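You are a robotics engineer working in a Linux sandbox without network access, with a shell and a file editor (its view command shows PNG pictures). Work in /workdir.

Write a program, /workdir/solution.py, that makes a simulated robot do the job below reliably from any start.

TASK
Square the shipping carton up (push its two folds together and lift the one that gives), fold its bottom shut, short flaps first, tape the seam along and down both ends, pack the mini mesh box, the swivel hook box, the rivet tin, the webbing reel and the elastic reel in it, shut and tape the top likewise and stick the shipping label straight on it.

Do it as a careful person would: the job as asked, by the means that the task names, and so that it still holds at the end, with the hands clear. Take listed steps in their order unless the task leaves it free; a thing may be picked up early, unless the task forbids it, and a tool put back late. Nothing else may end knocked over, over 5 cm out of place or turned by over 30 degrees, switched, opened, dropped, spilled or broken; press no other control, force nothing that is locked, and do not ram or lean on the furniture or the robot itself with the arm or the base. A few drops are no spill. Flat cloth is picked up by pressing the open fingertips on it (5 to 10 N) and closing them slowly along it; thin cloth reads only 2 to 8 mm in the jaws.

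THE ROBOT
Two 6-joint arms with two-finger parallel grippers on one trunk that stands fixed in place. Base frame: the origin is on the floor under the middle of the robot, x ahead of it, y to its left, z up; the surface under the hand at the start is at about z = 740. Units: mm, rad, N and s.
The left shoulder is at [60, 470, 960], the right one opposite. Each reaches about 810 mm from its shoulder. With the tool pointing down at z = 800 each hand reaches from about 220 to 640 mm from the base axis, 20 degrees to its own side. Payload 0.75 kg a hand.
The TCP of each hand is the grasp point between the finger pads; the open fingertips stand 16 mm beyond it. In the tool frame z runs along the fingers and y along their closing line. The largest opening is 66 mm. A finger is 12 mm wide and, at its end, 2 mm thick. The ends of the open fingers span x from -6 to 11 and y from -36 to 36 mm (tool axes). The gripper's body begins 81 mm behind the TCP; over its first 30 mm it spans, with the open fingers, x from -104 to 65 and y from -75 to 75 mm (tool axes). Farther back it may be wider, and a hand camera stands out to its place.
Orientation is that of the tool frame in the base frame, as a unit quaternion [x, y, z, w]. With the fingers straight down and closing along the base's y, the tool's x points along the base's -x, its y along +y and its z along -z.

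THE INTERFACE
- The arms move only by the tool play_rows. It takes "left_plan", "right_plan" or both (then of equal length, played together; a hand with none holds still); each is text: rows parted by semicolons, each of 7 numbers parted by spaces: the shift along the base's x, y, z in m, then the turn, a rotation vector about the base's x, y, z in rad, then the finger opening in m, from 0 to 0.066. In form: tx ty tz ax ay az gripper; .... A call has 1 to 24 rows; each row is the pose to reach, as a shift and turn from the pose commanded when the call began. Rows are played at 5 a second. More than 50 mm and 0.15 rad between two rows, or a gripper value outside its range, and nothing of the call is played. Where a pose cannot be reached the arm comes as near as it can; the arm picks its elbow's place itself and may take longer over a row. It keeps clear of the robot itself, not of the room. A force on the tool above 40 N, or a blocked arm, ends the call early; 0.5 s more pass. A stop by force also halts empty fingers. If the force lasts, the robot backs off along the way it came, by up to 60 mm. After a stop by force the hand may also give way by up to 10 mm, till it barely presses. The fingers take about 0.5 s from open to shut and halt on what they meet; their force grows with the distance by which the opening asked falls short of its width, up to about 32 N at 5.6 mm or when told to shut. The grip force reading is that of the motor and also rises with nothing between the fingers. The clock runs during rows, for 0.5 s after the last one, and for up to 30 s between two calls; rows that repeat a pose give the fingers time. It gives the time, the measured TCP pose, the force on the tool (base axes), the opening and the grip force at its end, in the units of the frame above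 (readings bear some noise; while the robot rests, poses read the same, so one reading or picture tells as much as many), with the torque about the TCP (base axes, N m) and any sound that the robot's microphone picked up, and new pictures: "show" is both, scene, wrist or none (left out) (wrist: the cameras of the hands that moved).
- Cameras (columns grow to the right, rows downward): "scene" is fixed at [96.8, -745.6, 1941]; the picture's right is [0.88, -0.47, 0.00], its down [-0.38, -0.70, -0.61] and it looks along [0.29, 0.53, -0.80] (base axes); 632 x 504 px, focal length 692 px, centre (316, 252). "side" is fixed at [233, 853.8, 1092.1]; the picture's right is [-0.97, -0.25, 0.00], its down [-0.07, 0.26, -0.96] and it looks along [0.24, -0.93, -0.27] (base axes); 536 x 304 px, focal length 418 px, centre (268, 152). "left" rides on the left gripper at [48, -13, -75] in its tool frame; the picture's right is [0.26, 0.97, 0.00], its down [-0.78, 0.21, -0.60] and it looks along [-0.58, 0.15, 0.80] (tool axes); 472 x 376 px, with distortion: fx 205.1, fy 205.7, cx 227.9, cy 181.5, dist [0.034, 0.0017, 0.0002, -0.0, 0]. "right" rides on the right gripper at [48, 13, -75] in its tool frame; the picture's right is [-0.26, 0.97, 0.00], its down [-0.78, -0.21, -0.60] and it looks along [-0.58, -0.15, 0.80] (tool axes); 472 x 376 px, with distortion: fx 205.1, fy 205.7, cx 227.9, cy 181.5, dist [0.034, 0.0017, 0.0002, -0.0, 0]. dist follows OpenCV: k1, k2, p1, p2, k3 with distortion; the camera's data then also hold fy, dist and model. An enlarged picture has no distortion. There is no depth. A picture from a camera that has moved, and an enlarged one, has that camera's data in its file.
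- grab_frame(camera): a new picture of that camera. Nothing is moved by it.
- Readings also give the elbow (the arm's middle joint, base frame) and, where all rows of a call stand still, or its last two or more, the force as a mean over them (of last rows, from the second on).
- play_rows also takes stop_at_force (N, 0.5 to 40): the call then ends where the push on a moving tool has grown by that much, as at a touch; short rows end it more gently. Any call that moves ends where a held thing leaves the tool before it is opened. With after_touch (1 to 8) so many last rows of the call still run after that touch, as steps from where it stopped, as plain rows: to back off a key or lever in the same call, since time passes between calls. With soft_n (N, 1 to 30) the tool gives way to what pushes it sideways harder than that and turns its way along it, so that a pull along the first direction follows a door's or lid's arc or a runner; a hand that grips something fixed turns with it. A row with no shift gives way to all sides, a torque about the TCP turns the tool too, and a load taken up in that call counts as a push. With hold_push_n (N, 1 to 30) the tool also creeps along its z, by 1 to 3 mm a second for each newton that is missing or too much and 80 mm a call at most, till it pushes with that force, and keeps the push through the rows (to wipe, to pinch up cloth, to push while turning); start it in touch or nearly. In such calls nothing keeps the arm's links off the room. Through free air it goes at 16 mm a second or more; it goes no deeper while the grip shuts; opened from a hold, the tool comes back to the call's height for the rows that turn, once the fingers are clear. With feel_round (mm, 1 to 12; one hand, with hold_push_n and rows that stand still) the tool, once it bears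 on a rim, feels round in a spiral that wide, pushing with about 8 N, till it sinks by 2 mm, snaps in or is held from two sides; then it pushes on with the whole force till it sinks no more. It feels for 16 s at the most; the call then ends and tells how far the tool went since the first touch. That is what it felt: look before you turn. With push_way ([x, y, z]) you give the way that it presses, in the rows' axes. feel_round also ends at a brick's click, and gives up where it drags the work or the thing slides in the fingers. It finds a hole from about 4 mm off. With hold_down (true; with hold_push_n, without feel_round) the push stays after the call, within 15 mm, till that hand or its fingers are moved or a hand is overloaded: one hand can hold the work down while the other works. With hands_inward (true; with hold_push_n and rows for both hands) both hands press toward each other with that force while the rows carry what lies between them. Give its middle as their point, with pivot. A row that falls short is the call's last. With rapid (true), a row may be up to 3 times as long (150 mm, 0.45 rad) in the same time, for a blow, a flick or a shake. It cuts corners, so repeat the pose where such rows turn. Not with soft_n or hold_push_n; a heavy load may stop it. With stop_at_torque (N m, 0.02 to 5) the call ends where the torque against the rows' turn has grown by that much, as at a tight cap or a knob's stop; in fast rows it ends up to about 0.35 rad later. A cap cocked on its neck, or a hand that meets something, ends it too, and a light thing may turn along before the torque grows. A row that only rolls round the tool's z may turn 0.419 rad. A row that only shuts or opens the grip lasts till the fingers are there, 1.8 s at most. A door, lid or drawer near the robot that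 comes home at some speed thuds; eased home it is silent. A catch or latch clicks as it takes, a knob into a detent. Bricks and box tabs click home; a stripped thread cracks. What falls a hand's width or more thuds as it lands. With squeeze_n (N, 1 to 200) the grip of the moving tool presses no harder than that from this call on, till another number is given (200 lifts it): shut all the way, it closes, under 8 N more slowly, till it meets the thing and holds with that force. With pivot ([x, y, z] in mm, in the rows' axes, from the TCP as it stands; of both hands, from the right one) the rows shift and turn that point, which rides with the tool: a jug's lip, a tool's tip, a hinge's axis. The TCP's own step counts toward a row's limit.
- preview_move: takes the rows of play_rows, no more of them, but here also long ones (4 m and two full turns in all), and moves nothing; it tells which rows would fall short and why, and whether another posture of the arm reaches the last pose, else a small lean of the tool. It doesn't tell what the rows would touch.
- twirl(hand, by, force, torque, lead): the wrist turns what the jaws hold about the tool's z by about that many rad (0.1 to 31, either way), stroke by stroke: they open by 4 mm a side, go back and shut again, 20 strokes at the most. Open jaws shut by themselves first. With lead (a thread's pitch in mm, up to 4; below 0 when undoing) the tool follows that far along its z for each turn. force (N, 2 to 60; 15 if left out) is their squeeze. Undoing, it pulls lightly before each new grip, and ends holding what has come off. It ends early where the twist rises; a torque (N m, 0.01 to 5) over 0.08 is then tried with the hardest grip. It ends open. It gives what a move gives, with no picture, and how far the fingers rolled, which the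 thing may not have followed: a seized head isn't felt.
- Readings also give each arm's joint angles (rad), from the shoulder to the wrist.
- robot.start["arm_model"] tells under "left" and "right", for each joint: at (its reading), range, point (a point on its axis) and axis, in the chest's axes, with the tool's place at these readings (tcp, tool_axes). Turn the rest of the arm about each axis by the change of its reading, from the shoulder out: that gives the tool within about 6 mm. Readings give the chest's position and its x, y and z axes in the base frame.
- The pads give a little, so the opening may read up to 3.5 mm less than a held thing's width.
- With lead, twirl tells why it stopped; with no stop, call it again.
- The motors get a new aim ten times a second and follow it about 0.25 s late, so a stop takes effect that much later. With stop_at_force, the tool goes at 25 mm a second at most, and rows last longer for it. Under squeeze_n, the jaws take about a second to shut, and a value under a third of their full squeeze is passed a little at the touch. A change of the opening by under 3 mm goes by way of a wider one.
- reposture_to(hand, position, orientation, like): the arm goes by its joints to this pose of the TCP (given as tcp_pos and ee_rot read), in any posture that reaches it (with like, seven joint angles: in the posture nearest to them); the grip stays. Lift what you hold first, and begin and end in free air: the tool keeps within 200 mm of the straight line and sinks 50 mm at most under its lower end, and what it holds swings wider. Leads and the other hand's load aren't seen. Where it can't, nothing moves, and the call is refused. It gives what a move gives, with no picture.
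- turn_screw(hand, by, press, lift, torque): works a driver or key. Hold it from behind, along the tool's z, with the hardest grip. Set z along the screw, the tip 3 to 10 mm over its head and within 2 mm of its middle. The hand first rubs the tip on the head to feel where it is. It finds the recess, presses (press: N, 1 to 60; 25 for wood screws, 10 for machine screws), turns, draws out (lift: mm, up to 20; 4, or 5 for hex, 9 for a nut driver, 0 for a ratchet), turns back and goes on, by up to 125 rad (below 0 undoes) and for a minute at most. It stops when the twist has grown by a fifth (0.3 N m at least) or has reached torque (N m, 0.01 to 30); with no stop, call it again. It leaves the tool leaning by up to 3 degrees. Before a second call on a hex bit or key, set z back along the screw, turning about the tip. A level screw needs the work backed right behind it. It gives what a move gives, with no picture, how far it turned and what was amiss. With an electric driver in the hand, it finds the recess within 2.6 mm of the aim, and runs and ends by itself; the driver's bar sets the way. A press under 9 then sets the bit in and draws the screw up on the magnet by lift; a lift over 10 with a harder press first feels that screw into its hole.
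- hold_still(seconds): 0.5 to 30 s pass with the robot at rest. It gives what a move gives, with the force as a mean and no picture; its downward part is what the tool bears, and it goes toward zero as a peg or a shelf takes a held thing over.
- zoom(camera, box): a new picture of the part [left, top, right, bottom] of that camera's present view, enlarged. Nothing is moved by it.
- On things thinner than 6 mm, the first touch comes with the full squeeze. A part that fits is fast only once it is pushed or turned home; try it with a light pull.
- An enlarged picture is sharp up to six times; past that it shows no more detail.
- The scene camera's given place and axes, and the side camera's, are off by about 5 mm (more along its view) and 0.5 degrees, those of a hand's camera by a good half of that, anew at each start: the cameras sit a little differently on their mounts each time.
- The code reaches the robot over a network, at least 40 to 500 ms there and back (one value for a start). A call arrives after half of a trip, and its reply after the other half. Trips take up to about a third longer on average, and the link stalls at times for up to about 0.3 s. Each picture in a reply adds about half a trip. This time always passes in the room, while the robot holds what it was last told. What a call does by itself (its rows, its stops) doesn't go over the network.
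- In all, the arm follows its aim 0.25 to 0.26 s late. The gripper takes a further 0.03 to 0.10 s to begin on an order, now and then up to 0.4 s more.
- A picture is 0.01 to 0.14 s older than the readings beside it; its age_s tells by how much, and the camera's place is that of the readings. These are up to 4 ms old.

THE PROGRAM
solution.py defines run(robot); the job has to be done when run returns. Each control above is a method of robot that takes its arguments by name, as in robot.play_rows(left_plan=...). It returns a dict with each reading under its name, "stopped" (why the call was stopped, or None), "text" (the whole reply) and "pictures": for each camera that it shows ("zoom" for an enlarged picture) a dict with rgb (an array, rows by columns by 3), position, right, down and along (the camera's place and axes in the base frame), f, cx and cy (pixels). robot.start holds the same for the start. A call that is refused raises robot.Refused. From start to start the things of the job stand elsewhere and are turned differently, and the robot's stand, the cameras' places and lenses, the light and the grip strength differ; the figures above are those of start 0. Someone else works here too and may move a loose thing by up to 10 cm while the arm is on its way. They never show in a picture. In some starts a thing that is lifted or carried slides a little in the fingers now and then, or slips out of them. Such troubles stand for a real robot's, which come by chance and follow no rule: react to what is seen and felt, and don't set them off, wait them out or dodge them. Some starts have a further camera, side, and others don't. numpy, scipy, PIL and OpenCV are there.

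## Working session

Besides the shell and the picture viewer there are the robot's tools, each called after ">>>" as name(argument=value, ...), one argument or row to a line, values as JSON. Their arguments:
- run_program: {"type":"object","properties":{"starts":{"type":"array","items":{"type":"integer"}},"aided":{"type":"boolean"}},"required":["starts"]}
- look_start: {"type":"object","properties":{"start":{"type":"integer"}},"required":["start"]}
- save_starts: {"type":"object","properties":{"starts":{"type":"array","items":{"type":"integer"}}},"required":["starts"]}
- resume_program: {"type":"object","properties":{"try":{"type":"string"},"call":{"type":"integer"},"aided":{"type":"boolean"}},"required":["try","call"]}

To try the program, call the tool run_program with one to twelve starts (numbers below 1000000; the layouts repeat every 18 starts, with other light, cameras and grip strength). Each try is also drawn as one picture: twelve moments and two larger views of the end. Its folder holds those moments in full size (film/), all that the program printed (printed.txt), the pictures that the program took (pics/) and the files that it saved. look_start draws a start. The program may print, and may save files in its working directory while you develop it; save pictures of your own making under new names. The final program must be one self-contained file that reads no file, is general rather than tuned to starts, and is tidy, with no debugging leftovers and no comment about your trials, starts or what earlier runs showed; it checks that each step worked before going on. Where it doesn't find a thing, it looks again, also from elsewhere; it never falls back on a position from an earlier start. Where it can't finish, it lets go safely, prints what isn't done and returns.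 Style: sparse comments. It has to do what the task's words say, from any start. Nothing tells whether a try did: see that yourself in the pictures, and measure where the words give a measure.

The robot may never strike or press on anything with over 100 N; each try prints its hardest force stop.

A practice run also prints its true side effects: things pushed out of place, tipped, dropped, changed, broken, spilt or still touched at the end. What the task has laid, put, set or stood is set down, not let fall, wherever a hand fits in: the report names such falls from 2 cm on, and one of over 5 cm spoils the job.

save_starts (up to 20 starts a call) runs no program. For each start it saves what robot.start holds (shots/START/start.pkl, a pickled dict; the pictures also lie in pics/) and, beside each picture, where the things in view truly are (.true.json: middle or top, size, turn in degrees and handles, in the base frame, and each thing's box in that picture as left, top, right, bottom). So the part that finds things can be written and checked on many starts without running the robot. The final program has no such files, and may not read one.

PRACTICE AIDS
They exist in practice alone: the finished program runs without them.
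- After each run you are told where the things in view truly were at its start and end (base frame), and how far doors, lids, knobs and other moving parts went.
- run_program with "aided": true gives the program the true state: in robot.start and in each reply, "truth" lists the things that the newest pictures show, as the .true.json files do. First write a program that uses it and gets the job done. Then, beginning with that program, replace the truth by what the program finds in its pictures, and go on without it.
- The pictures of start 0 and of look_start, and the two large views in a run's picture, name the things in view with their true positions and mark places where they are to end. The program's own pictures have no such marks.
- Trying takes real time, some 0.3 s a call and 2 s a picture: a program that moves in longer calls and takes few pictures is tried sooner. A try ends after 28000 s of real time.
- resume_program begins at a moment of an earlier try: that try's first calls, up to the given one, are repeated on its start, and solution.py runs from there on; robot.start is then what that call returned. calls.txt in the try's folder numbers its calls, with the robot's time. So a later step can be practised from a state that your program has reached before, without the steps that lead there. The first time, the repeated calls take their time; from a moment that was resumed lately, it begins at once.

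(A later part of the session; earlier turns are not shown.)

```bash
cd /workdir; cat src/g_tape.py
```

```text
    # ------------------------------------------------------------ taping

    def seal(self):
        for _ in range(4):
            K = self.shut_long()
            with contextlib.suppress(Slipped):
                self.fetch_gun(K)
                self.stroke()
            self.move(left=[up(self.tcp('left'), 20), shift(beside(K, 75), 70 * K[:3, 1])], fl=0)
            try:
                self.return_gun(K)
            except Failed as trouble:
                print('Going on, though %s.' % trouble)
            near, top, far = self.see_tape()
            if min(near, far) == 1 and top > .9:
                return
        if min(near, top, far) < .3:
            raise Failed('the tape does not hold')
        print('The tape has gaps.')

    def tones(self, view, P):
        """The picture's brightness, red and yellow at these points of the carton's frame; NaN where they are hidden."""
        uv = view.project(self.eye(view), apply(self.place('carton'), P))
        return np.where(view.look_up(view.masked(1)[None], uv)[:, None], sample(view.tones, uv), np.nan)

    def contrast(self, view, P):
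        """How much the seam's lane differs at these points from the card on both sides."""
        lane, *sides = (np.median([self.tones(view, P + v * Y) for v in across], axis=0)
                        for across in ((-13, -8, 8, 13), (-44, -39, -34), (34, 39, 44)))
        return np.nan_to_num(np.fmin(*(norm((lane - side) * [.2, 1, 1], axis=1) for side in sides)))

    def see_tape(self):
        """How much of the tape shows down the near end, along the top and down the far end."""
        K, flaps = self.see_carton(near=90, far=90)
        if min(flaps['near'], flaps['far']) < 68:
            return 0, 0, 0
        views = [self.view(h) for h in SIDE]
        views += [self.look(h, apply(K, [u, 0, -15]), *how) for h, u, how in (('left', -122, (-40, 45, 250)), ('right', 122, (110, 25, 230)))]
        top = np.max([self.contrast(view, np.array([[u, 0, 6] for u in range(-110, 111, 20)])) for view in views], axis=0)
        near, far = (self.contrast(view, np.array([[u, 0, z] for z in (-10, -29, -48)])) for view, u in zip(views[2:], (-123, 123)))
        return np.mean(near > .1), np.mean(top > .08), np.mean(far > .1)

    def fetch_gun(self, K):
        """Brings the gun to the far end, seated in the hand so that the whole stroke is within reach."""
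        for spare in (0, 0, 4, 8, 16, 30):
            seen = self.take_gun(K)
            if (seen or spare) and self.near_reach(48) < 592 + spare and grip_angle(self.gun) > 26 - spare:
                return
            self.return_gun(K)
        raise Failed('the tape gun does not sit in the hand')

    def return_gun(self, K):
        """Lays the gun at its home, and fetches it there if it has fallen."""
        with contextlib.suppress(Slipped):
            if 'right' in self.holding:
                self.lay_gun(K)
        for _ in range(7):
            lie = self.seek_gun()
            G, middle = self.place(lie) @ LIES[lie], pose([-140, 50, 0])
            if lie == 'hub up' and close(G @ middle, self.home['gun'] @ middle, 32, .35):
                return self.expect('gun', G, LOOSE)
            with contextlib.suppress(Slipped):
                if abs(G[2, 2]) < .5 or not self.hang_gun(G):
                    self.drag_gun(G)
        raise Failed('the tape gun is not back in its place')

    def seek_gun(self):
        """Finds the gun wherever it has come to lie; gives the way that it lies."""
        T = self.goal['right']
        self.move(right=up(T, np.clip(870 - T[2, 3], 0, 90)), gr=66, squeeze_n=200)
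        p = np.array([T[0, 3] + 70, T[1, 3], 770])
        for target in [p, *sorted(lattice([380, -480, 770], [640, -20, 770], 200)[::2], key=lambda t: norm(t - p))]:
            with contextlib.suppress(Failed):
                views = [self.look('right', target, *LOOKS[0])]
                lie, worth = self.likeliest(LIES, views, target, 260)
                if worth < .8:
                    views = [self.look('right', self.middle(lie), *how) for how in LOOKS[:3]]
                    lie, worth = self.likeliest(LIES, views, self.middle(lie), 80)
                if worth > .35 and self.find(lie, views, 6, 3, least=.6):
                    self.obstacles['gun'] = self.obstacles.pop(lie)
                    return lie
        raise Failed('the tape gun is not to be seen')

    def hang_gun(self, G):
        """Lifts the gun by its handle's end till it hangs, and lays it at home hub up; False where that is out of reach."""
        home, yaw = self.home['gun'], np.arctan2(-G[0, 1], G[1, 1])
        others = [box for name, box in self.obstacles.items() if name not in ('gun', 'table')]

        def path(tilt, side, turn):
            def hand(M, yaw, tilt, z=None):
                p = apply(M, [-245, 33.5, 0])
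                return pose([*p[:2], z or p[2]], Rz(yaw) @ frame(lean(tilt, 0), side * Y))

            high = drawn_in('right', hand(G, yaw, tilt, 1040), 545)
            return ([back(hand(G, yaw, tilt), d) for d in (110, 45, 0)] + [high]
                    + [hand(home @ pose(90 * X), yaw + t * turn, 0, 1050) for t in np.linspace(0, 1, 6)]
                    + [hand(tipped(home, a, 0, z), heading(home), a / 3)
                       for a, z in ((90, 20), (90, -5), (75, -5), (55, -4), (35, -3), (15, -2), (0, 2))])

        def worth(way):
            room = min(clearance(apply(T, np.vstack([PALM, FINGER + 25 * Y, -Y * 25 + FINGER * [1, -1, 1]])), box)
                       for T in way[:4] for box in others)
            return min(comfort('right', way), .15, room / 50 + .1, (590 - max(stretch('right', T) for T in way)) / 100)

        turn = wrap(heading(home) - yaw)
        way = max((path(*how) for how in itertools.product((0, 20, -20), (1, -1), (turn, turn - np.copysign(2 * np.pi, turn)))), key=worth)
        if worth(way) < .02:
            return False
        self.swing('right', way[0], way[1:], 50)
        for T in way[1:3]:
            self.move(right=T, step=15)
            self.settle(right=T)
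        self.move(gr=0, hold=6, squeeze_n=8, press=SIDE)
        if 14 < self.width('right') < 36:
            self.watch('right', 'fallen gun')
            self.carry('right', 3.5, (0, 0, 10))
            self.move(right=way[3:11], step=14, turn=.07, hold=5)
            self.settle(right=way[10])
            self.carry('right', 2.5, (0, 0, 10))
            self.move(right=way[11:], step=10, turn=.07, press=SIDE)
            self.carry('right')
        self.move(gr=50, hold=3, squeeze_n=200)
        return True

    def drag_gun(self, G):
        """Draws the gun toward its home by the top of its roll, or tips it over where it stands on edge."""
        middle, home = (apply(M, [-107, 50, 0]) for M in (G, self.home['gun']))
        top = np.r_[middle[:2], 2 * apply(G, [-107, 58.5, 0])[2] - TABLE]
        if abs(G[2, 2]) < .5:
            steps = [side * 80 * G[:3, 2] for side in (-1, 1)]
        else:
            steps = [Rz(rad(a)) @ unit(home - middle) * 130 for a in (0, -20, 20, -40, 40, -70, 70)]
        step = max(steps, key=lambda d: min(55, *(clearance([middle + .6 * d, middle + d], self.obstacles[name])
                                                  for name in ('carton', 'label', 'platform'))))
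        azimuth = deg(np.arctan2(*(top - shoulder('right'))[1::-1]))
        way = easiest('right', [[touch(top + d, Z, lean(tilt, azimuth), Rz(rad(azimuth)) @ Y) for d in (70 * Z, 8 * Z, step)]
                                for tilt in (15, 25, 35, 45, 0)])
        down = dict(fr=-5 * Z, hold_push_n=5, push_way=[0, 0, -1])
        self.swing('right', way[0], way[1:], 20)
        self.move(right=way[1], step=15)
        self.settle(right=way[1])
        self.move(hold=8, **down)
        self.move(right=shift(self.goal['right'], step), step=8, **down)
        self.move(right=up(self.tcp('right'), 40), fr=0)

    def take_gun(self, K):
        """Takes the lying gun by its handle, lets it swivel in a light grip, and stands it up on its roller.
        Gives whether its seat in the hand was seen."""
        def path(G, side):
            return ([shift(up(G @ handle(0), 120), 90 * G[:3, 0])] + [tipped(G, a, 0) @ handle(.9 * a) for a in range(0, 41, 10)]
                    + [T @ handle(36) for T in airway(G, K, side)])

        def worth(way):
            return min(comfort('right', way), .08) + .04 * (trace('right', self.q('right'), way)[1] > 0)

        def paths(G):
            self.gun_way = max(itertools.product(slewed(G), (1, -1)), key=lambda way: worth(path(*way)))
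            return dict(right=path(*self.gun_way))

        for _ in range(3):
            before = self.place('gun')
            way = self.approach('gun', paths)['right']
            if 'gun' not in self.home or not close(before, self.place('gun'), 25, .2):
                self.home['gun'] = self.place('gun')
            self.move(right=up(way[1], 45), gr=60)
            self.settle(right=up(way[1], 45))
            self.move(right=way[1], step=15)
            self.settle(right=way[1])
            self.move(gr=0, hold=6, squeeze_n=7, press=SIDE)
            if 14 < self.width('right') < 30:
                break
            self.move(gr=60, hold=3, squeeze_n=200)
            self.move(right=up(way[1], 100))
        else:
            raise Failed('the tape gun cannot be gripped')
        self.watch('right', 'tape gun')
        self.gun = handle(37, -203)
        self.carry('right', 2.5, (0, 0, 10))
        self.move(right=way[2:6], step=15, turn=.08)
        self.move(gr=0, hold=3, squeeze_n=200)
        self.move(right=way[6], step=15, turn=.08)
        self.move(right=way[7], step=15, turn=.08)
        self.hold_gun(self.gun)
        self.move(right=way[8], step=20, turn=.1)
        self.move(right=way[9:], step=20, turn=.1)
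        return any(self.roll(stop, step=20, hold=1) and self.see_gun() for stop in ((205, 28, 0), (185, 15, 0), (230, 20, 5)))

    def hold_gun(self, H):
        self.gun = H
        self.carry('right', 3.7, apply(inv(H), [-115, 48, 0]), inv(H)[:3, 3])

    def see_gun(self):
        """Takes the gun's seat in the hand anew, as the left camera shows it beside the seam."""
        view = self.view('left')
        self.expect('held gun', self.tcp('right') @ inv(self.gun) @ HANDLE, [0] * 6)
        if not self.find('held gun', [view], 0, spread=[8, 2, 4, 3, 5, 2], least=.6):
            return False
        self.attempt(['carton', 'held gun'], [view], .4)
        self.hold_gun(HANDLE @ inv(self.place('held gun')) @ self.tcp('right'))
        return True

    def roll(self, *stops, push=0, step=8, **options):
        """Takes the roller through these stops (along the seam, height, slant), bearing down with push (N)."""
        K = self.place('carton')
        return self.go('right', [gun_at(K, *stop) @ self.gun for stop in stops], force=-push * Z, step=step, turn=.06, **options)

    def roller(self):
        return apply(inv(self.place('carton')) @ self.tcp('right'), inv(self.gun)[:3, 3])

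    def near_reach(self, slant):
        return stretch('right', gun_at(self.place('carton'), -140, -8, slant) @ self.gun)

    def draw(self, u, slant):
        """Rolls on along the top, whose height tells where the roller is."""
        T = self.tcp('right')
        self.hold_gun(inv(up(T @ inv(self.gun), 15.5 - self.roller()[2])) @ T)
        self.roll((u, 15.5, slant), push=8, step=6)

    def rub(self, end, *stops):
        """Takes the roller along an end wall through these stops (height, slant, how far the hand turns on to press)."""
        K, grip = self.place('carton'), pose(self.gun[:3, 3])
        path = [gun_at(K, 136 * end, z, slant) @ grip @ pose(R=Rz(-end * rad(pry))) @ inv(grip) @ self.gun for z, slant, pry in stops]
        self.go('right', path, force=-5 * end * K[:3, 0], step=4, turn=.03, hold=2)

    def bear(self, end, z, slant):
        """Presses the roller on an end wall till the gun pries the jaws; gives the turn that it takes, or 0 if it slips over."""
        loose = self.width('right')
        for pry in range(4, 15, 2):
            self.rub(end, (z, slant, pry))
            if self.width('right') > loose + 1.2:
                break
            if abs(self.roller()[0]) < 110:
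                return 0
        return pry

    def tape_spans(self):
        """Whether tape stands between the far edge of the carton and the raised roller."""
        return np.mean(self.tones(self.view('left'), lattice([124, -10, 12], [125, 10, 20], 5))[:, 1] > .35) > .4

    def stroke(self):
        """Rolls the tape up the far end, along the seam and down the near end, and cuts it there."""
        for _ in range(4):
            self.roll((170, -40, -8), step=20)
            self.roll((150, -52, -8), (143, -52, -8))
            self.rub(1, (-4, -8, self.bear(1, -52, -8) + 2))
            self.roll((141, 25, -8))
            self.roll((139, 46, -8), hold=1)
            if self.tape_spans():
                break
            self.roll((175, 35, -8), step=20)
        else:
            raise Failed('the tape does not take on the end wall')
        self.roll((106, 34, 0), (106, 24, 0), hold=1)
        self.see_gun()
        self.roll((106, 24, 0))
        self.roll((106, 16, 0), push=8, hold=1)
        self.draw(80, 0)
        self.draw(50, 0)
        self.see_gun()
        K = self.place('carton')
        self.move(left=up(self.tcp('left'), 25), fl=0, step=15)
        self.move(left=[shift(up(self.tcp('left'), 10), 55 * K[:3, 1]), beside(K, 35)])
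        self.move(left=beside(K, 8), step=10)
        self.move(fl=-10 * Z, hold=6, hold_push_n=8, push_way=[0, 0, -1], hold_down=True)
        for stop in ((0, 5), (-55, 15), (-90, 25), (-120, 35)):
            self.draw(*stop)
        slant = 51 if self.near_reach(51) < 580 else 48
        for z in (-10, -18):
            self.roll((-147, 12, 42))
            self.roll((-144, z, slant))
            pry = self.bear(-1, z, slant)
            if pry:
                break
        self.rub(-1, (-50, slant, pry + 2))
        self.rub(-1, (-50, 38, 3), (-46, 26, 3), (-36, 26, 3))
        self.roll((-160, -36, 26), (-175, -10, 18), (-165, 45, 8), step=15)

    def lay_gun(self, K):
        (taken, side), H, u = self.gun_way, self.gun, self.roller()[0]
        angle = grip_angle(H)

        def path(G):
            way = [gun_at(K, *stop, 8) for stop in ((max(u, -140), 55), (max(u, 60), 55), (230, 40))]
            return way + [up(T, 15) for T in airway(G, K, side)[-2::-1]] + [tipped(G, angle, 0, 12)]

        G = max(slewed(self.home['gun']) + [taken],
                key=lambda G: min(trace('right', self.q('right'), [drawn_in('right', T @ H) for T in path(G)])[1], .06))
        way = path(G)
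        self.move(right=[T @ H for T in way], step=30)
        self.settle(right=way[-1] @ H)
        self.carry('right', 2.5, (0, 0, 10))
        self.move(right=tipped(G, angle, 0, -2) @ H, step=6, press=SIDE)
        self.move(gr=0, hold=3, squeeze_n=7, press=SIDE)
        self.move(right=[tipped(G, a, 0) @ pose(H[:3, 3], handle(a)[:3, :3]) for a in np.linspace(angle, 0, 5)], step=12, turn=.08,
                  press=SIDE)
        self.carry('right')
        self.move(gr=60, hold=3, squeeze_n=200)
        self.move(right=up(self.goal['right'], 90))
```

```bash
cd /workdir; cat dj.py; echo ------; cat dropx.py; echo ------; cat dry.py; echo -----; cat solution.py; echo ----; cat devsol.py; cat build.py
```

```text
"""dev harness round Job: logs against truth, saves views, marks each step"""
import sys,time,copy
from dev import *
def trace(*a): print(*a,file=open('trace.txt','a'))
def caller():
    f=[x for x in traceback.extract_stack() if x.filename.endswith('lib.py') and x.name not in('go','move','clasp','settle','feel','swing','look','play','view','run','roll','rub')]
    return '%s:%d'%(f[-1].name,f[-1].lineno) if f else '?'
def true_of(s,name):
    T=s.T
    try:
        if name in('kit','tray'):
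            if 'picking tray' in T: t=T['picking tray'];return flat(*t['centre'][:2],rad(t['yaw'])),[]
            t=T['mini mesh box'];return flat(*t['centre'][:2],rad(t['yaw']))@pose([0,-90,0]),[]
        if name=='gun': g=T['blue tape gun'];return pose([*g['centre'][:2],769],Rz(rad(g['yaw'])))@pose([141.5,-50.5,0]),[]
        if name=='held gun': return gun_truth(T['blue tape gun'],(s.tcp('right')@inv(handle(38)))[:3,:3])@HANDLE,[]
        if name=='held label': return None,[]
        if name=='label': t=T[name];return pose(t['centre'],Rz(rad(t['yaw']+90))),[]
        if name in KIT: t=T[name];return flat(*t['centre'][:2],rad(t['yaw']),t['centre'][2]-PACKING[name][1]/2),[]
        c=T['carton'];C=flat(*c['centre'][:2],rad(c['yaw']))
        if name=='flat carton': return C,[]
        a=s.wall
        if name=='tube': return C,[rad(a)]
        if name=='carton':
            yaw=wrap(rad(c['yaw']+35),np.pi)-rad(35);upright=c['centre'][2]<830;sh=rad(90-a)*(-1 if upright else 1)
            K=flat(*c['centre'][:2],yaw,841 if upright else 924)@pose([85*np.sin(sh),2+85*np.cos(sh),0])
            fl=[T.get(n+(' top flap' if upright else ' bottom flap'),{}).get('now',np.nan) for n in (('right','front','left','back') if upright else ('left','front','right','back'))]
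            return K,[sh,*rad(fl),np.pi/2*upright]
    except KeyError: pass
    return None,[]
class DevJob(Mixin,Job):
    CHEAT=();SNAP=();GUNTRUTH=False
    def __init__(s,robot):
        s.wall=0;s.at=0;s.kept=[];s.cpu=time.process_time();s.t0=time.time();s.robot=robot;s.last=robot.start;robot.start['clock']>1 or super().__init__(robot);s.devinit();s.t0=time.time();s.cpu=time.process_time();s.kept=[]
    def up(s,r):
        super().up(r)
        for n,t in s.now.items():
            if n in('left wall','right wall'): s.wall=t['now']
            if n=='back wall': s.wall=180-t['now']
    def view(s,camera,picture=None):
        if picture is None:
            r=s.robot.grab_frame(camera=camera);s.up(r);picture=r['pictures'][camera]
        v=super().view(camera,picture);v.picture=picture;v.last={k:x for k,x in s.last.items() if k not in('pictures','truth')}
        return v
    def keep(s,name,views,**k):
        s.kept.append(dict(name=name,views=[(v.camera,v.picture,v.last) for v in views],belief=copy.deepcopy(s.belief),base=dict(s.base),mount=s.mount,true=true_of(s,name),T=dict(s.T),at=caller(),**k))
    def report(s,name,ok,views,what='find'):
        T,e=true_of(s,name);P=s.place(name);v=s.belief[name][6:];o='%s %s %s %s '%(caller(),what,name,'+'.join(v.camera for v in views))+('%.2f'%s.share if ok else 'FAIL %.2f'%s.share);bad=not ok
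        if T is not None:
            d=P[:3,3]-T[:3,3];a=deg(wrap(heading(P)-heading(T),np.pi if 'box' in name or name=='tray' else 2*np.pi))*(not name.endswith(('tin','reel')))
            o+=' at%s err%s %.1f'%(T[:2,3].round(),d.round(1),a);bad|=norm(d)>(7 if s.at else 18) or abs(a)>4
            if name=='held gun':
                K=true_of(s,'carton')[0];G=T@inv(HANDLE);Gb=P@inv(HANDLE);H=HANDLE@inv(P)@s.tcp('right');o=o[:o.index(' at[')]+' roller%s err%s rot%s H%s a%.0f'%(apply(inv(K),G[:3,3]).round(),((Gb-G)[:3,3]@K[:3,:3]).round(),deg(rotvec(inv(G)@Gb)).round(),H[:3,3].round(),deg(np.arctan2(H[0,2],-H[2,2])));bad=not ok or norm((Gb-G)[:3,3])>7
            if len(v): o+=' v%s true%s'%(deg(v).round(),deg(np.array(e)).round());bad|=np.nanmax(np.abs(deg(v-e)))>12
            if bad and name in s.CHEAT:
                s.expect(name,T,[0]*(6+len(v)),np.where(np.isnan(e),v,e));name=='held gun' or s.mind(name);o+=' CHEAT';ok=True
        log(('!! ' if bad else '   ')+o);return ok
    def fit(s,*a,**k):
        r=super().fit(*a,**k);s.share=np.median(list(r.values()));return r
    def find(s,name,views,*a,**k):
        s.keep(name,views,args=a,kw={n:x for n,x in k.items() if n!='bias'});return s.report(name,super().find(name,views,*a,**k),views)
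    def locate(s,name,views,*a,**k):
        s.keep(name,views,args=a,kw=k,locate=1);r=super().locate(name,views,*a,**k);s.report(name,r,views,'locate');return r
    def rub(s,end,*a):
        super().rub(end,*a);s.rolled(a+((136*end,*a[-1]),),{})
    def roll(s,*a,**k):
        r=super().roll(*a,**k);s.rolled(a,k);return r
    def rolled(s,a,k):
        if not s.GUNTRUTH: return
        vs=[s.view(c) for c in ('right',)];s.keep('roll',vs,H=s.gun,stop=a[-1],push=k.get('push'))
        T=true_of(s,'held gun')[0];H=HANDLE@inv(T)@s.tcp('right');K=true_of(s,'carton')[0];G=inv(K)@T@inv(HANDLE)
        log('   roll',a[-1],'true',G[:3,3].round(),'bel',s.roller().round(),'slant %.0f'%deg(np.arctan2(G[0,0],-G[2,0])),'H',H[:3,3].round(),'a%.0f g%.1f'%(deg(np.arctan2(H[0,2],-H[2,2])),s.width('right')))
    def wallpic(s,camera,end,text=''):
        K=true_of(s,'carton')[0];v=s.view(camera);zz,yy=np.mgrid[40:-90:-.8,50:-50:-.8];P=apply(K,np.stack([end*np.where(zz>5,122-zz+5,122),yy,np.minimum(zz,5)],-1))
        u=v.project(s.eye(v),P).reshape(-1,2);c=u.mean(0);w=45
        z=View(camera,s.robot.zoom(camera=camera,box=[int(c[0]-w),int(c[1]-w*.8),int(c[0]+w),int(c[1]+w*.8)])['pictures']['zoom'])
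        im=sample(z.rgb,z.project(s.eye(z),P)).copy()
        for t in range(0,-81,-20): im[int((40-t)/.8),:10]=255
        cv2.putText(im,text,(2,158),0,.4,(255,255,0));cv2.imwrite('wall_%06.1f_%s.png'%(s.last['clock'],camera),im[...,::-1])
    def see_tape(s):
        s.cs=[];r=super().see_tape();s.keep('tape',[c[0] for c in s.cs[:4]]);f=lambda a:''.join('%d'%min(9,x*30) for x in a)
        log('   tape near',f(s.cs[4][1]),'far',f(s.cs[5][1]),'top',*[f(c[1]) for c in s.cs[:4]],[bool(x.all()) for x in r]);return r
    def contrast(s,view,P):
        r=super().contrast(view,P);s.cs.append((view,r));return r
    def see_label(s,L):
        r=super().see_label(L);log('   seat',None if r is None else (r[:2,3].round(),round(deg(heading(r)),1)));return r
    def check_grips(s):
        try: super().check_grips()
        except Slipped as e: log('!! SLIP',s.last['clock'],caller(),e,s.last['stopped']);raise
    def tape_spans(s):
        r=super().tape_spans();v=s.view('left');s.keep('span',[v]);log('   span',r,np.nanmedian(s.tones(v,lattice([124,-10,12],[125,10,20],5))[:,1]).round(2));return r
    def move(s,*a,**k):
        ok=super().move(*a,**k);c=caller();o='%.1f %s '%(s.last['clock'],c)
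        if any(x.name in('swing','look') for x in traceback.extract_stack()): return ok
        want={h:(k[h][-1] if isinstance(k.get(h),list) else k.get(h)) for h in SIDE}
        for h in SIDE:
            if want[h] is not None or k.get('g'+h[0]) is not None or k.get('f'+h[0]) is not None:
                T=s.tcp(h);W=s.goal[h] if want[h] is None else want[h];o+='%s p%s e%s r%.0f F%s g%.0f | '%(h[0],apply(T,TIP).round(),(T-W)[:3,3].round(),deg(apart(T,W)[1]),np.round(s.last[h+'_wrist_force']),s.width(h))
        for h,(n,w) in s.holding.items():
            if c.startswith(('take_gun','lay_gun')) and h=='right':
                s.up(s.robot.grab_frame(camera=h));T=true_of(s,'held gun')[0];H=HANDLE@inv(T)@s.tcp(h);o+='H%s a%.0f low%.0f '%(H[:3,3].round(),grip_angle(H),s.T['blue tape gun']['foot_top_z'][0])
            elif n in KIT:
                s.up(s.robot.grab_frame(camera=h));t=s.T[n];o+='in%s t%.0f '%(apply(inv(s.tcp(h)),t['centre']).round(),t.get('tilt',0))
        if c.split(':')[0] in s.SNAP:
            s.up(s.robot.grab_frame(camera='scene'));o+=s.state()
        trace(o.replace('.]',']').replace('. ',' '));return ok
    def play(s,rows,grips,**k):
        c0=dict(s.cmd);ok=super().play(rows,grips,**k)
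        with open('plays.pkl','ab') as f: pickle.dump(dict(at=caller(),ok=ok,k=k,hands=list(grips),c0=c0,cmd=dict(s.cmd),last={a:b for a,b in s.last.items() if a not in('pictures','truth')}),f)
        return ok
    def state(s):
        o=''
        for n,t in sorted(s.now.items()):
            if 'flap' in n:
                if abs(t['now'])>1.5 and abs(t['now']-90)>.6: o+=''.join(w[0] for w in n.split()).upper()+'=%.0f '%t['now']
            elif n=='carton': o+='C%s y%.0f t%.0f W=%.0f '%(np.array(t['centre']).astype(int),t['yaw'],t['tilt'],s.wall)
            elif 'tape' in n and 'gun' not in n: o+='<%s> '%n
        return o
    def mark(s,tag):
        pickle.dump(s.kept,open('views_%s.pkl'%tag,'wb'));s.kept=[]
        s.wait(.5);s.qq={h:s.q(h) for h in SIDE}
        pickle.dump({k:v for k,v in s.__dict__.items() if k not in('robot','last')},open(f'mark_{tag}.pkl','wb'))
        log('MARK',tag,'t',s.last['clock'],'real %.0f cpu %.0f'%(time.time()-s.t0,time.process_time()-s.cpu),s.state())
def runner(upto=99,cls=DevJob,**options):
    def run(robot):
        for k,v in options.items(): setattr(cls,k,v)
        s=cls(robot);steps=s.steps()
        try:
            while s.at<min(upto,len(steps)):
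                steps[s.at][1]();s.at+=1;s.mark(s.at)
        except Exception:
            log(' / '.join(l.strip().replace('File "/workdir/','') for l in traceback.format_exc().split('\n')[3:] if 'File' in l or l[:1]!=' ')[-700:]);pickle.dump(s.kept,open('views_x.pkl','wb'))
        for h in SIDE if upto==99 else ():
            try: s.leave(h)
            except Exception as e: log('Fail leave',h,repr(e))
    return run
------
from dj import *
import inspect,textwrap
PLAN={0:('take_gun',3,.9),1:('take_gun',4,.9),2:('take_gun',5,.35),3:('take_gun',5,.7),4:('stroke',0,.1),5:('stroke',0,.9),6:('lay_gun',0,.02),7:('lay_gun',0,.2),8:('lay_gun',0,.42),9:('lay_gun',0,.6),10:('lay_gun',0,.75),11:('lay_gun',0,.88)}
START=int(os.getcwd().split('start')[-1].split('_')[0]) if 'start' in os.getcwd() else 0
class Dropper(DevJob):
    armed=None;count=0
    def play(s,rows,grips,**k):
        fs=[x.name for x in traceback.extract_stack()]
        if s.armed and s.holding.get('right',[0])[0]=='tape gun' and s.armed[0] in fs and 'right' in grips:
            s.count+=1
            if s.count>s.armed[1]:
                n=max(1,int(len(rows)*s.armed[2]));s.armed=None;s.count=0;super().play(rows[:n],grips,**k)
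                G=s.tcp('right')@inv(s.gun);log('DROP',s.last['clock'],caller(),G[:3,3].round())
                super().play([{'right':rows[n-1]['right']}]*4,{'right':60});super().play([{'right':rows[n-1]['right']}]*3,{'right':0})
                s.holding['right']='tape gun',22;s.check_grips()
        return super().play(rows,grips,**k)
    def gun_state(s):
        for c in ('scene','right','left'): s.up(s.robot.grab_frame(camera=c))
        g=s.T['blue tape gun'];return 'gun c%s h%s tilt %s yaw %s z%s'%(np.round(g['centre']),np.round(g['handles'][0]),g.get('tilt'),g.get('yaw'),g.get('foot_top_z'))
class Exp(Dropper):
    def steps(s): return super().steps()[:6]+[('drop',s.drop)]
    def open_up(s,h):
        if START%3: return super().open_up(h)
        src=textwrap.dedent(inspect.getsource(Job.open_up)).replace('(105, 125, 146)','(100, 107, 114)').replace('(130, 115, 100)','(105, 95, 85)');d={};exec(src,lib.__dict__,d);return d['open_up'](s,h)
    def stand(s):
        B=BOTTOM_UP.copy()
        if START%3: BOTTOM_UP[:]=B@flat(*[(18,-20,rad(-11)),(-10,22,rad(10))][START%3-1],0)
        try: super().stand()
        finally: BOTTOM_UP[:]=B
    def drop(s):
        K=s.shut_long();s.armed=PLAN[START%12]
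        try:
            s.fetch_gun(K) if s.armed[0]!='take_gun' else s.take_gun(K)
            s.stroke();s.move(left=[up(s.tcp('left'),20),shift(beside(K,75),70*K[:3,1])],fl=0);s.lay_gun(K)
        except Slipped: pass
        s.mark('7a')
        p=(s.tcp('right')@inv(s.gun))[:3,3]*[1,1,0]+770*Z;s.lost=p
        s.move(right=up(s.goal['right'],50),gr=66,squeeze_n=200);vs=[]
        for how in LOOKS:
            try: vs.append(s.look('right',p,*how))
            except Failed as e: log('look',how,e)
        vs+=[s.view(c) for c in ['left']+s.fixed];log('LAND',s.gun_state(),s.state());s.keep('drop',vs,lost=p)
------
"""dry run of the job on an ideal robot with things at their true places: python3 dry.py starts..."""
import sys,os,pickle
os.environ['NOBUILD']='1';os.system('python3 /workdir/build.py')
import mock,lay
from lib import *
import lib,traceback
GUN={0: (421, -444, -5), 1: (441, -306, 10), 2: (414, -403, 16), 3: (433, -398, 6), 4: (423, -380, 0), 5: (489, -374, -19), 6: (425, -307, -5), 7: (469, -350, -5), 8: (401, -287, 28), 9: (434, -308, 16), 10: (356, -295, -18), 11: (410, -334, 19), 12: (410, -294, 0), 13: (433, -377, -5), 14: (440, -308, 21), 15: (407, -241, 2), 16: (455, -468, 19), 17: (366, -337, -26)}
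OFF=eval(os.environ.get('OFF','[]'))
if os.environ.get('BENCH'): x,y,a=eval(os.environ['BENCH']);lib.BOTTOM_UP[:]=flat(x,y,rad(a),924)
class Dry(Job):
    def sight_fingers(s,*a): pass
    def view(s,c,p=None): return None
    def locate(s,*a,**k): return True
    def width(s,h): return s.fake.get(h,super().width(h))
    fake={}
    def find(s,name,views,*a,**k):
        if name in s.first: s.expect(name,s.first.pop(name),LOOSE)
        s.mind(name);return True
    def take_gun(s,K): s.fake['right']=21;super().take_gun(K);print('  reach',round(s.near_reach(48)),end='')
    def lay_gun(s,K): super().lay_gun(K);s.fake.clear()
    def transfer(s,n): s.fake['left']=PACKING[n][0];super().transfer(n);s.fake.clear()
    def see_label(s,L): super().see_label(L);return np.eye(4)
    def see_gun(s): return True
    def tape_spans(s): return True
    def contrast(s,v,P): return np.ones(len(P))
    def centre_carton(s):
        T=s.bench;s.n=getattr(s,'n',0)+1
        if OFF: s.expect('carton',T@flat(*np.multiply(OFF[s.n%len(OFF)],[1,1,rad(1)]),0),LOOSE+[8]*6,np.r_[rad(float(os.environ.get('SH',0)))*(s.n==1),s.belief['carton'][7:]])
        return super().centre_carton()
    def take_label(s,l): return super().take_label(l)
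    def feel(s,poses,depth=7): super().feel(poses,depth);return {h:0 for h in poses}
ST={}
def warn(s,w):
    f=[x for x in traceback.extract_stack() if x.filename.endswith('lib.py') and x.name not in('go','move','clasp','settle','feel','play','roll')][-1]
    for h in SIDE:
        if w.get(h[0]+'st',0)>572 and f.name!='follow': ST[h[0],f.name,f.lineno]=max(ST.get((h[0],f.name,f.lineno),0),round(w[h[0]+'st']))
    w={k:v for k,v in w.items() if k[1:]!='st'}
    w={k:round(v) for k,v in w.items() if v<(-40 if 'low' in k else 14 if 'ease' not in k else 6)}
    if w:
        f=[x for x in traceback.extract_stack() if x.filename.endswith('lib.py') and x.name not in('go','move','clasp','settle','feel','play')]
        print('  !',*['%s:%d'%(x.name,x.lineno) for x in f[-2:]],w,*[s.q[h].round(2).tolist() for h in SIDE if h[0]+'ease' in w])
mock.Mock.warn=warn;mock.TRUTH=[]
def dry(S,cls=Dry,only=None):
    T=lay.things(S);st=pickle.load(open(f'/workdir/shots/{S}/start.pkl','rb'));r=mock.Mock(st);b=cls(r);F=lambda t,z=TABLE:flat(*t['centre'][:2],rad(t['yaw']),z)
    g=GUN.get(S,list(GUN.values())[S%5])
    b.first={'kit':F(T['mini mesh box'])@pose([0,-90,0]),'flat carton':F(T['carton']),'label':F(T['label'],815)@pose(R=Rz(np.pi/2)),'gun':flat(*g[:2],rad(g[2]),769)@pose([141.5,-50.5,0])}
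    for what,step in b.steps():
        try: step()
        except Failed as e: print(S,what,'FAILED',e,[x.lineno for x in traceback.extract_tb(e.__traceback__)]);break
    [b.leave(h) for h in SIDE];print('  stretch',ST);ST.clear()
    print(S,'t',round(r.t),'calls',r._n,'tray',(b.place('tray')-b.home['tray'])[:2,3].round() if 'tray' in b.base else '')
if __name__=='__main__':
    for S in sys.argv[1:]: dry(int(S))
-----
import sys;sys.path.insert(0,'/workdir')
from dropx import *
run=runner(7,cls=Exp,CHEAT=(),GUNTRUTH=False,SNAP=('true_up','stand'))
----
import sys; sys.path.insert(0,'/workdir')
from dj import *
run=runner(CHEAT=(),GUNTRUTH=True,SNAP=('stand','crack_short','fold_short','carry_carton','crack_long','gather_long','shut_long','turn_over','bend','spread_long','lay_gun','label','take_label'))
import glob,sys
src=''.join(open(f).read() for f in sorted(glob.glob('/workdir/src/*.py')))
open('/workdir/lib.py','w').write(src)
if len(sys.argv)>1: open('/workdir/solution.py','w').write(src)
```

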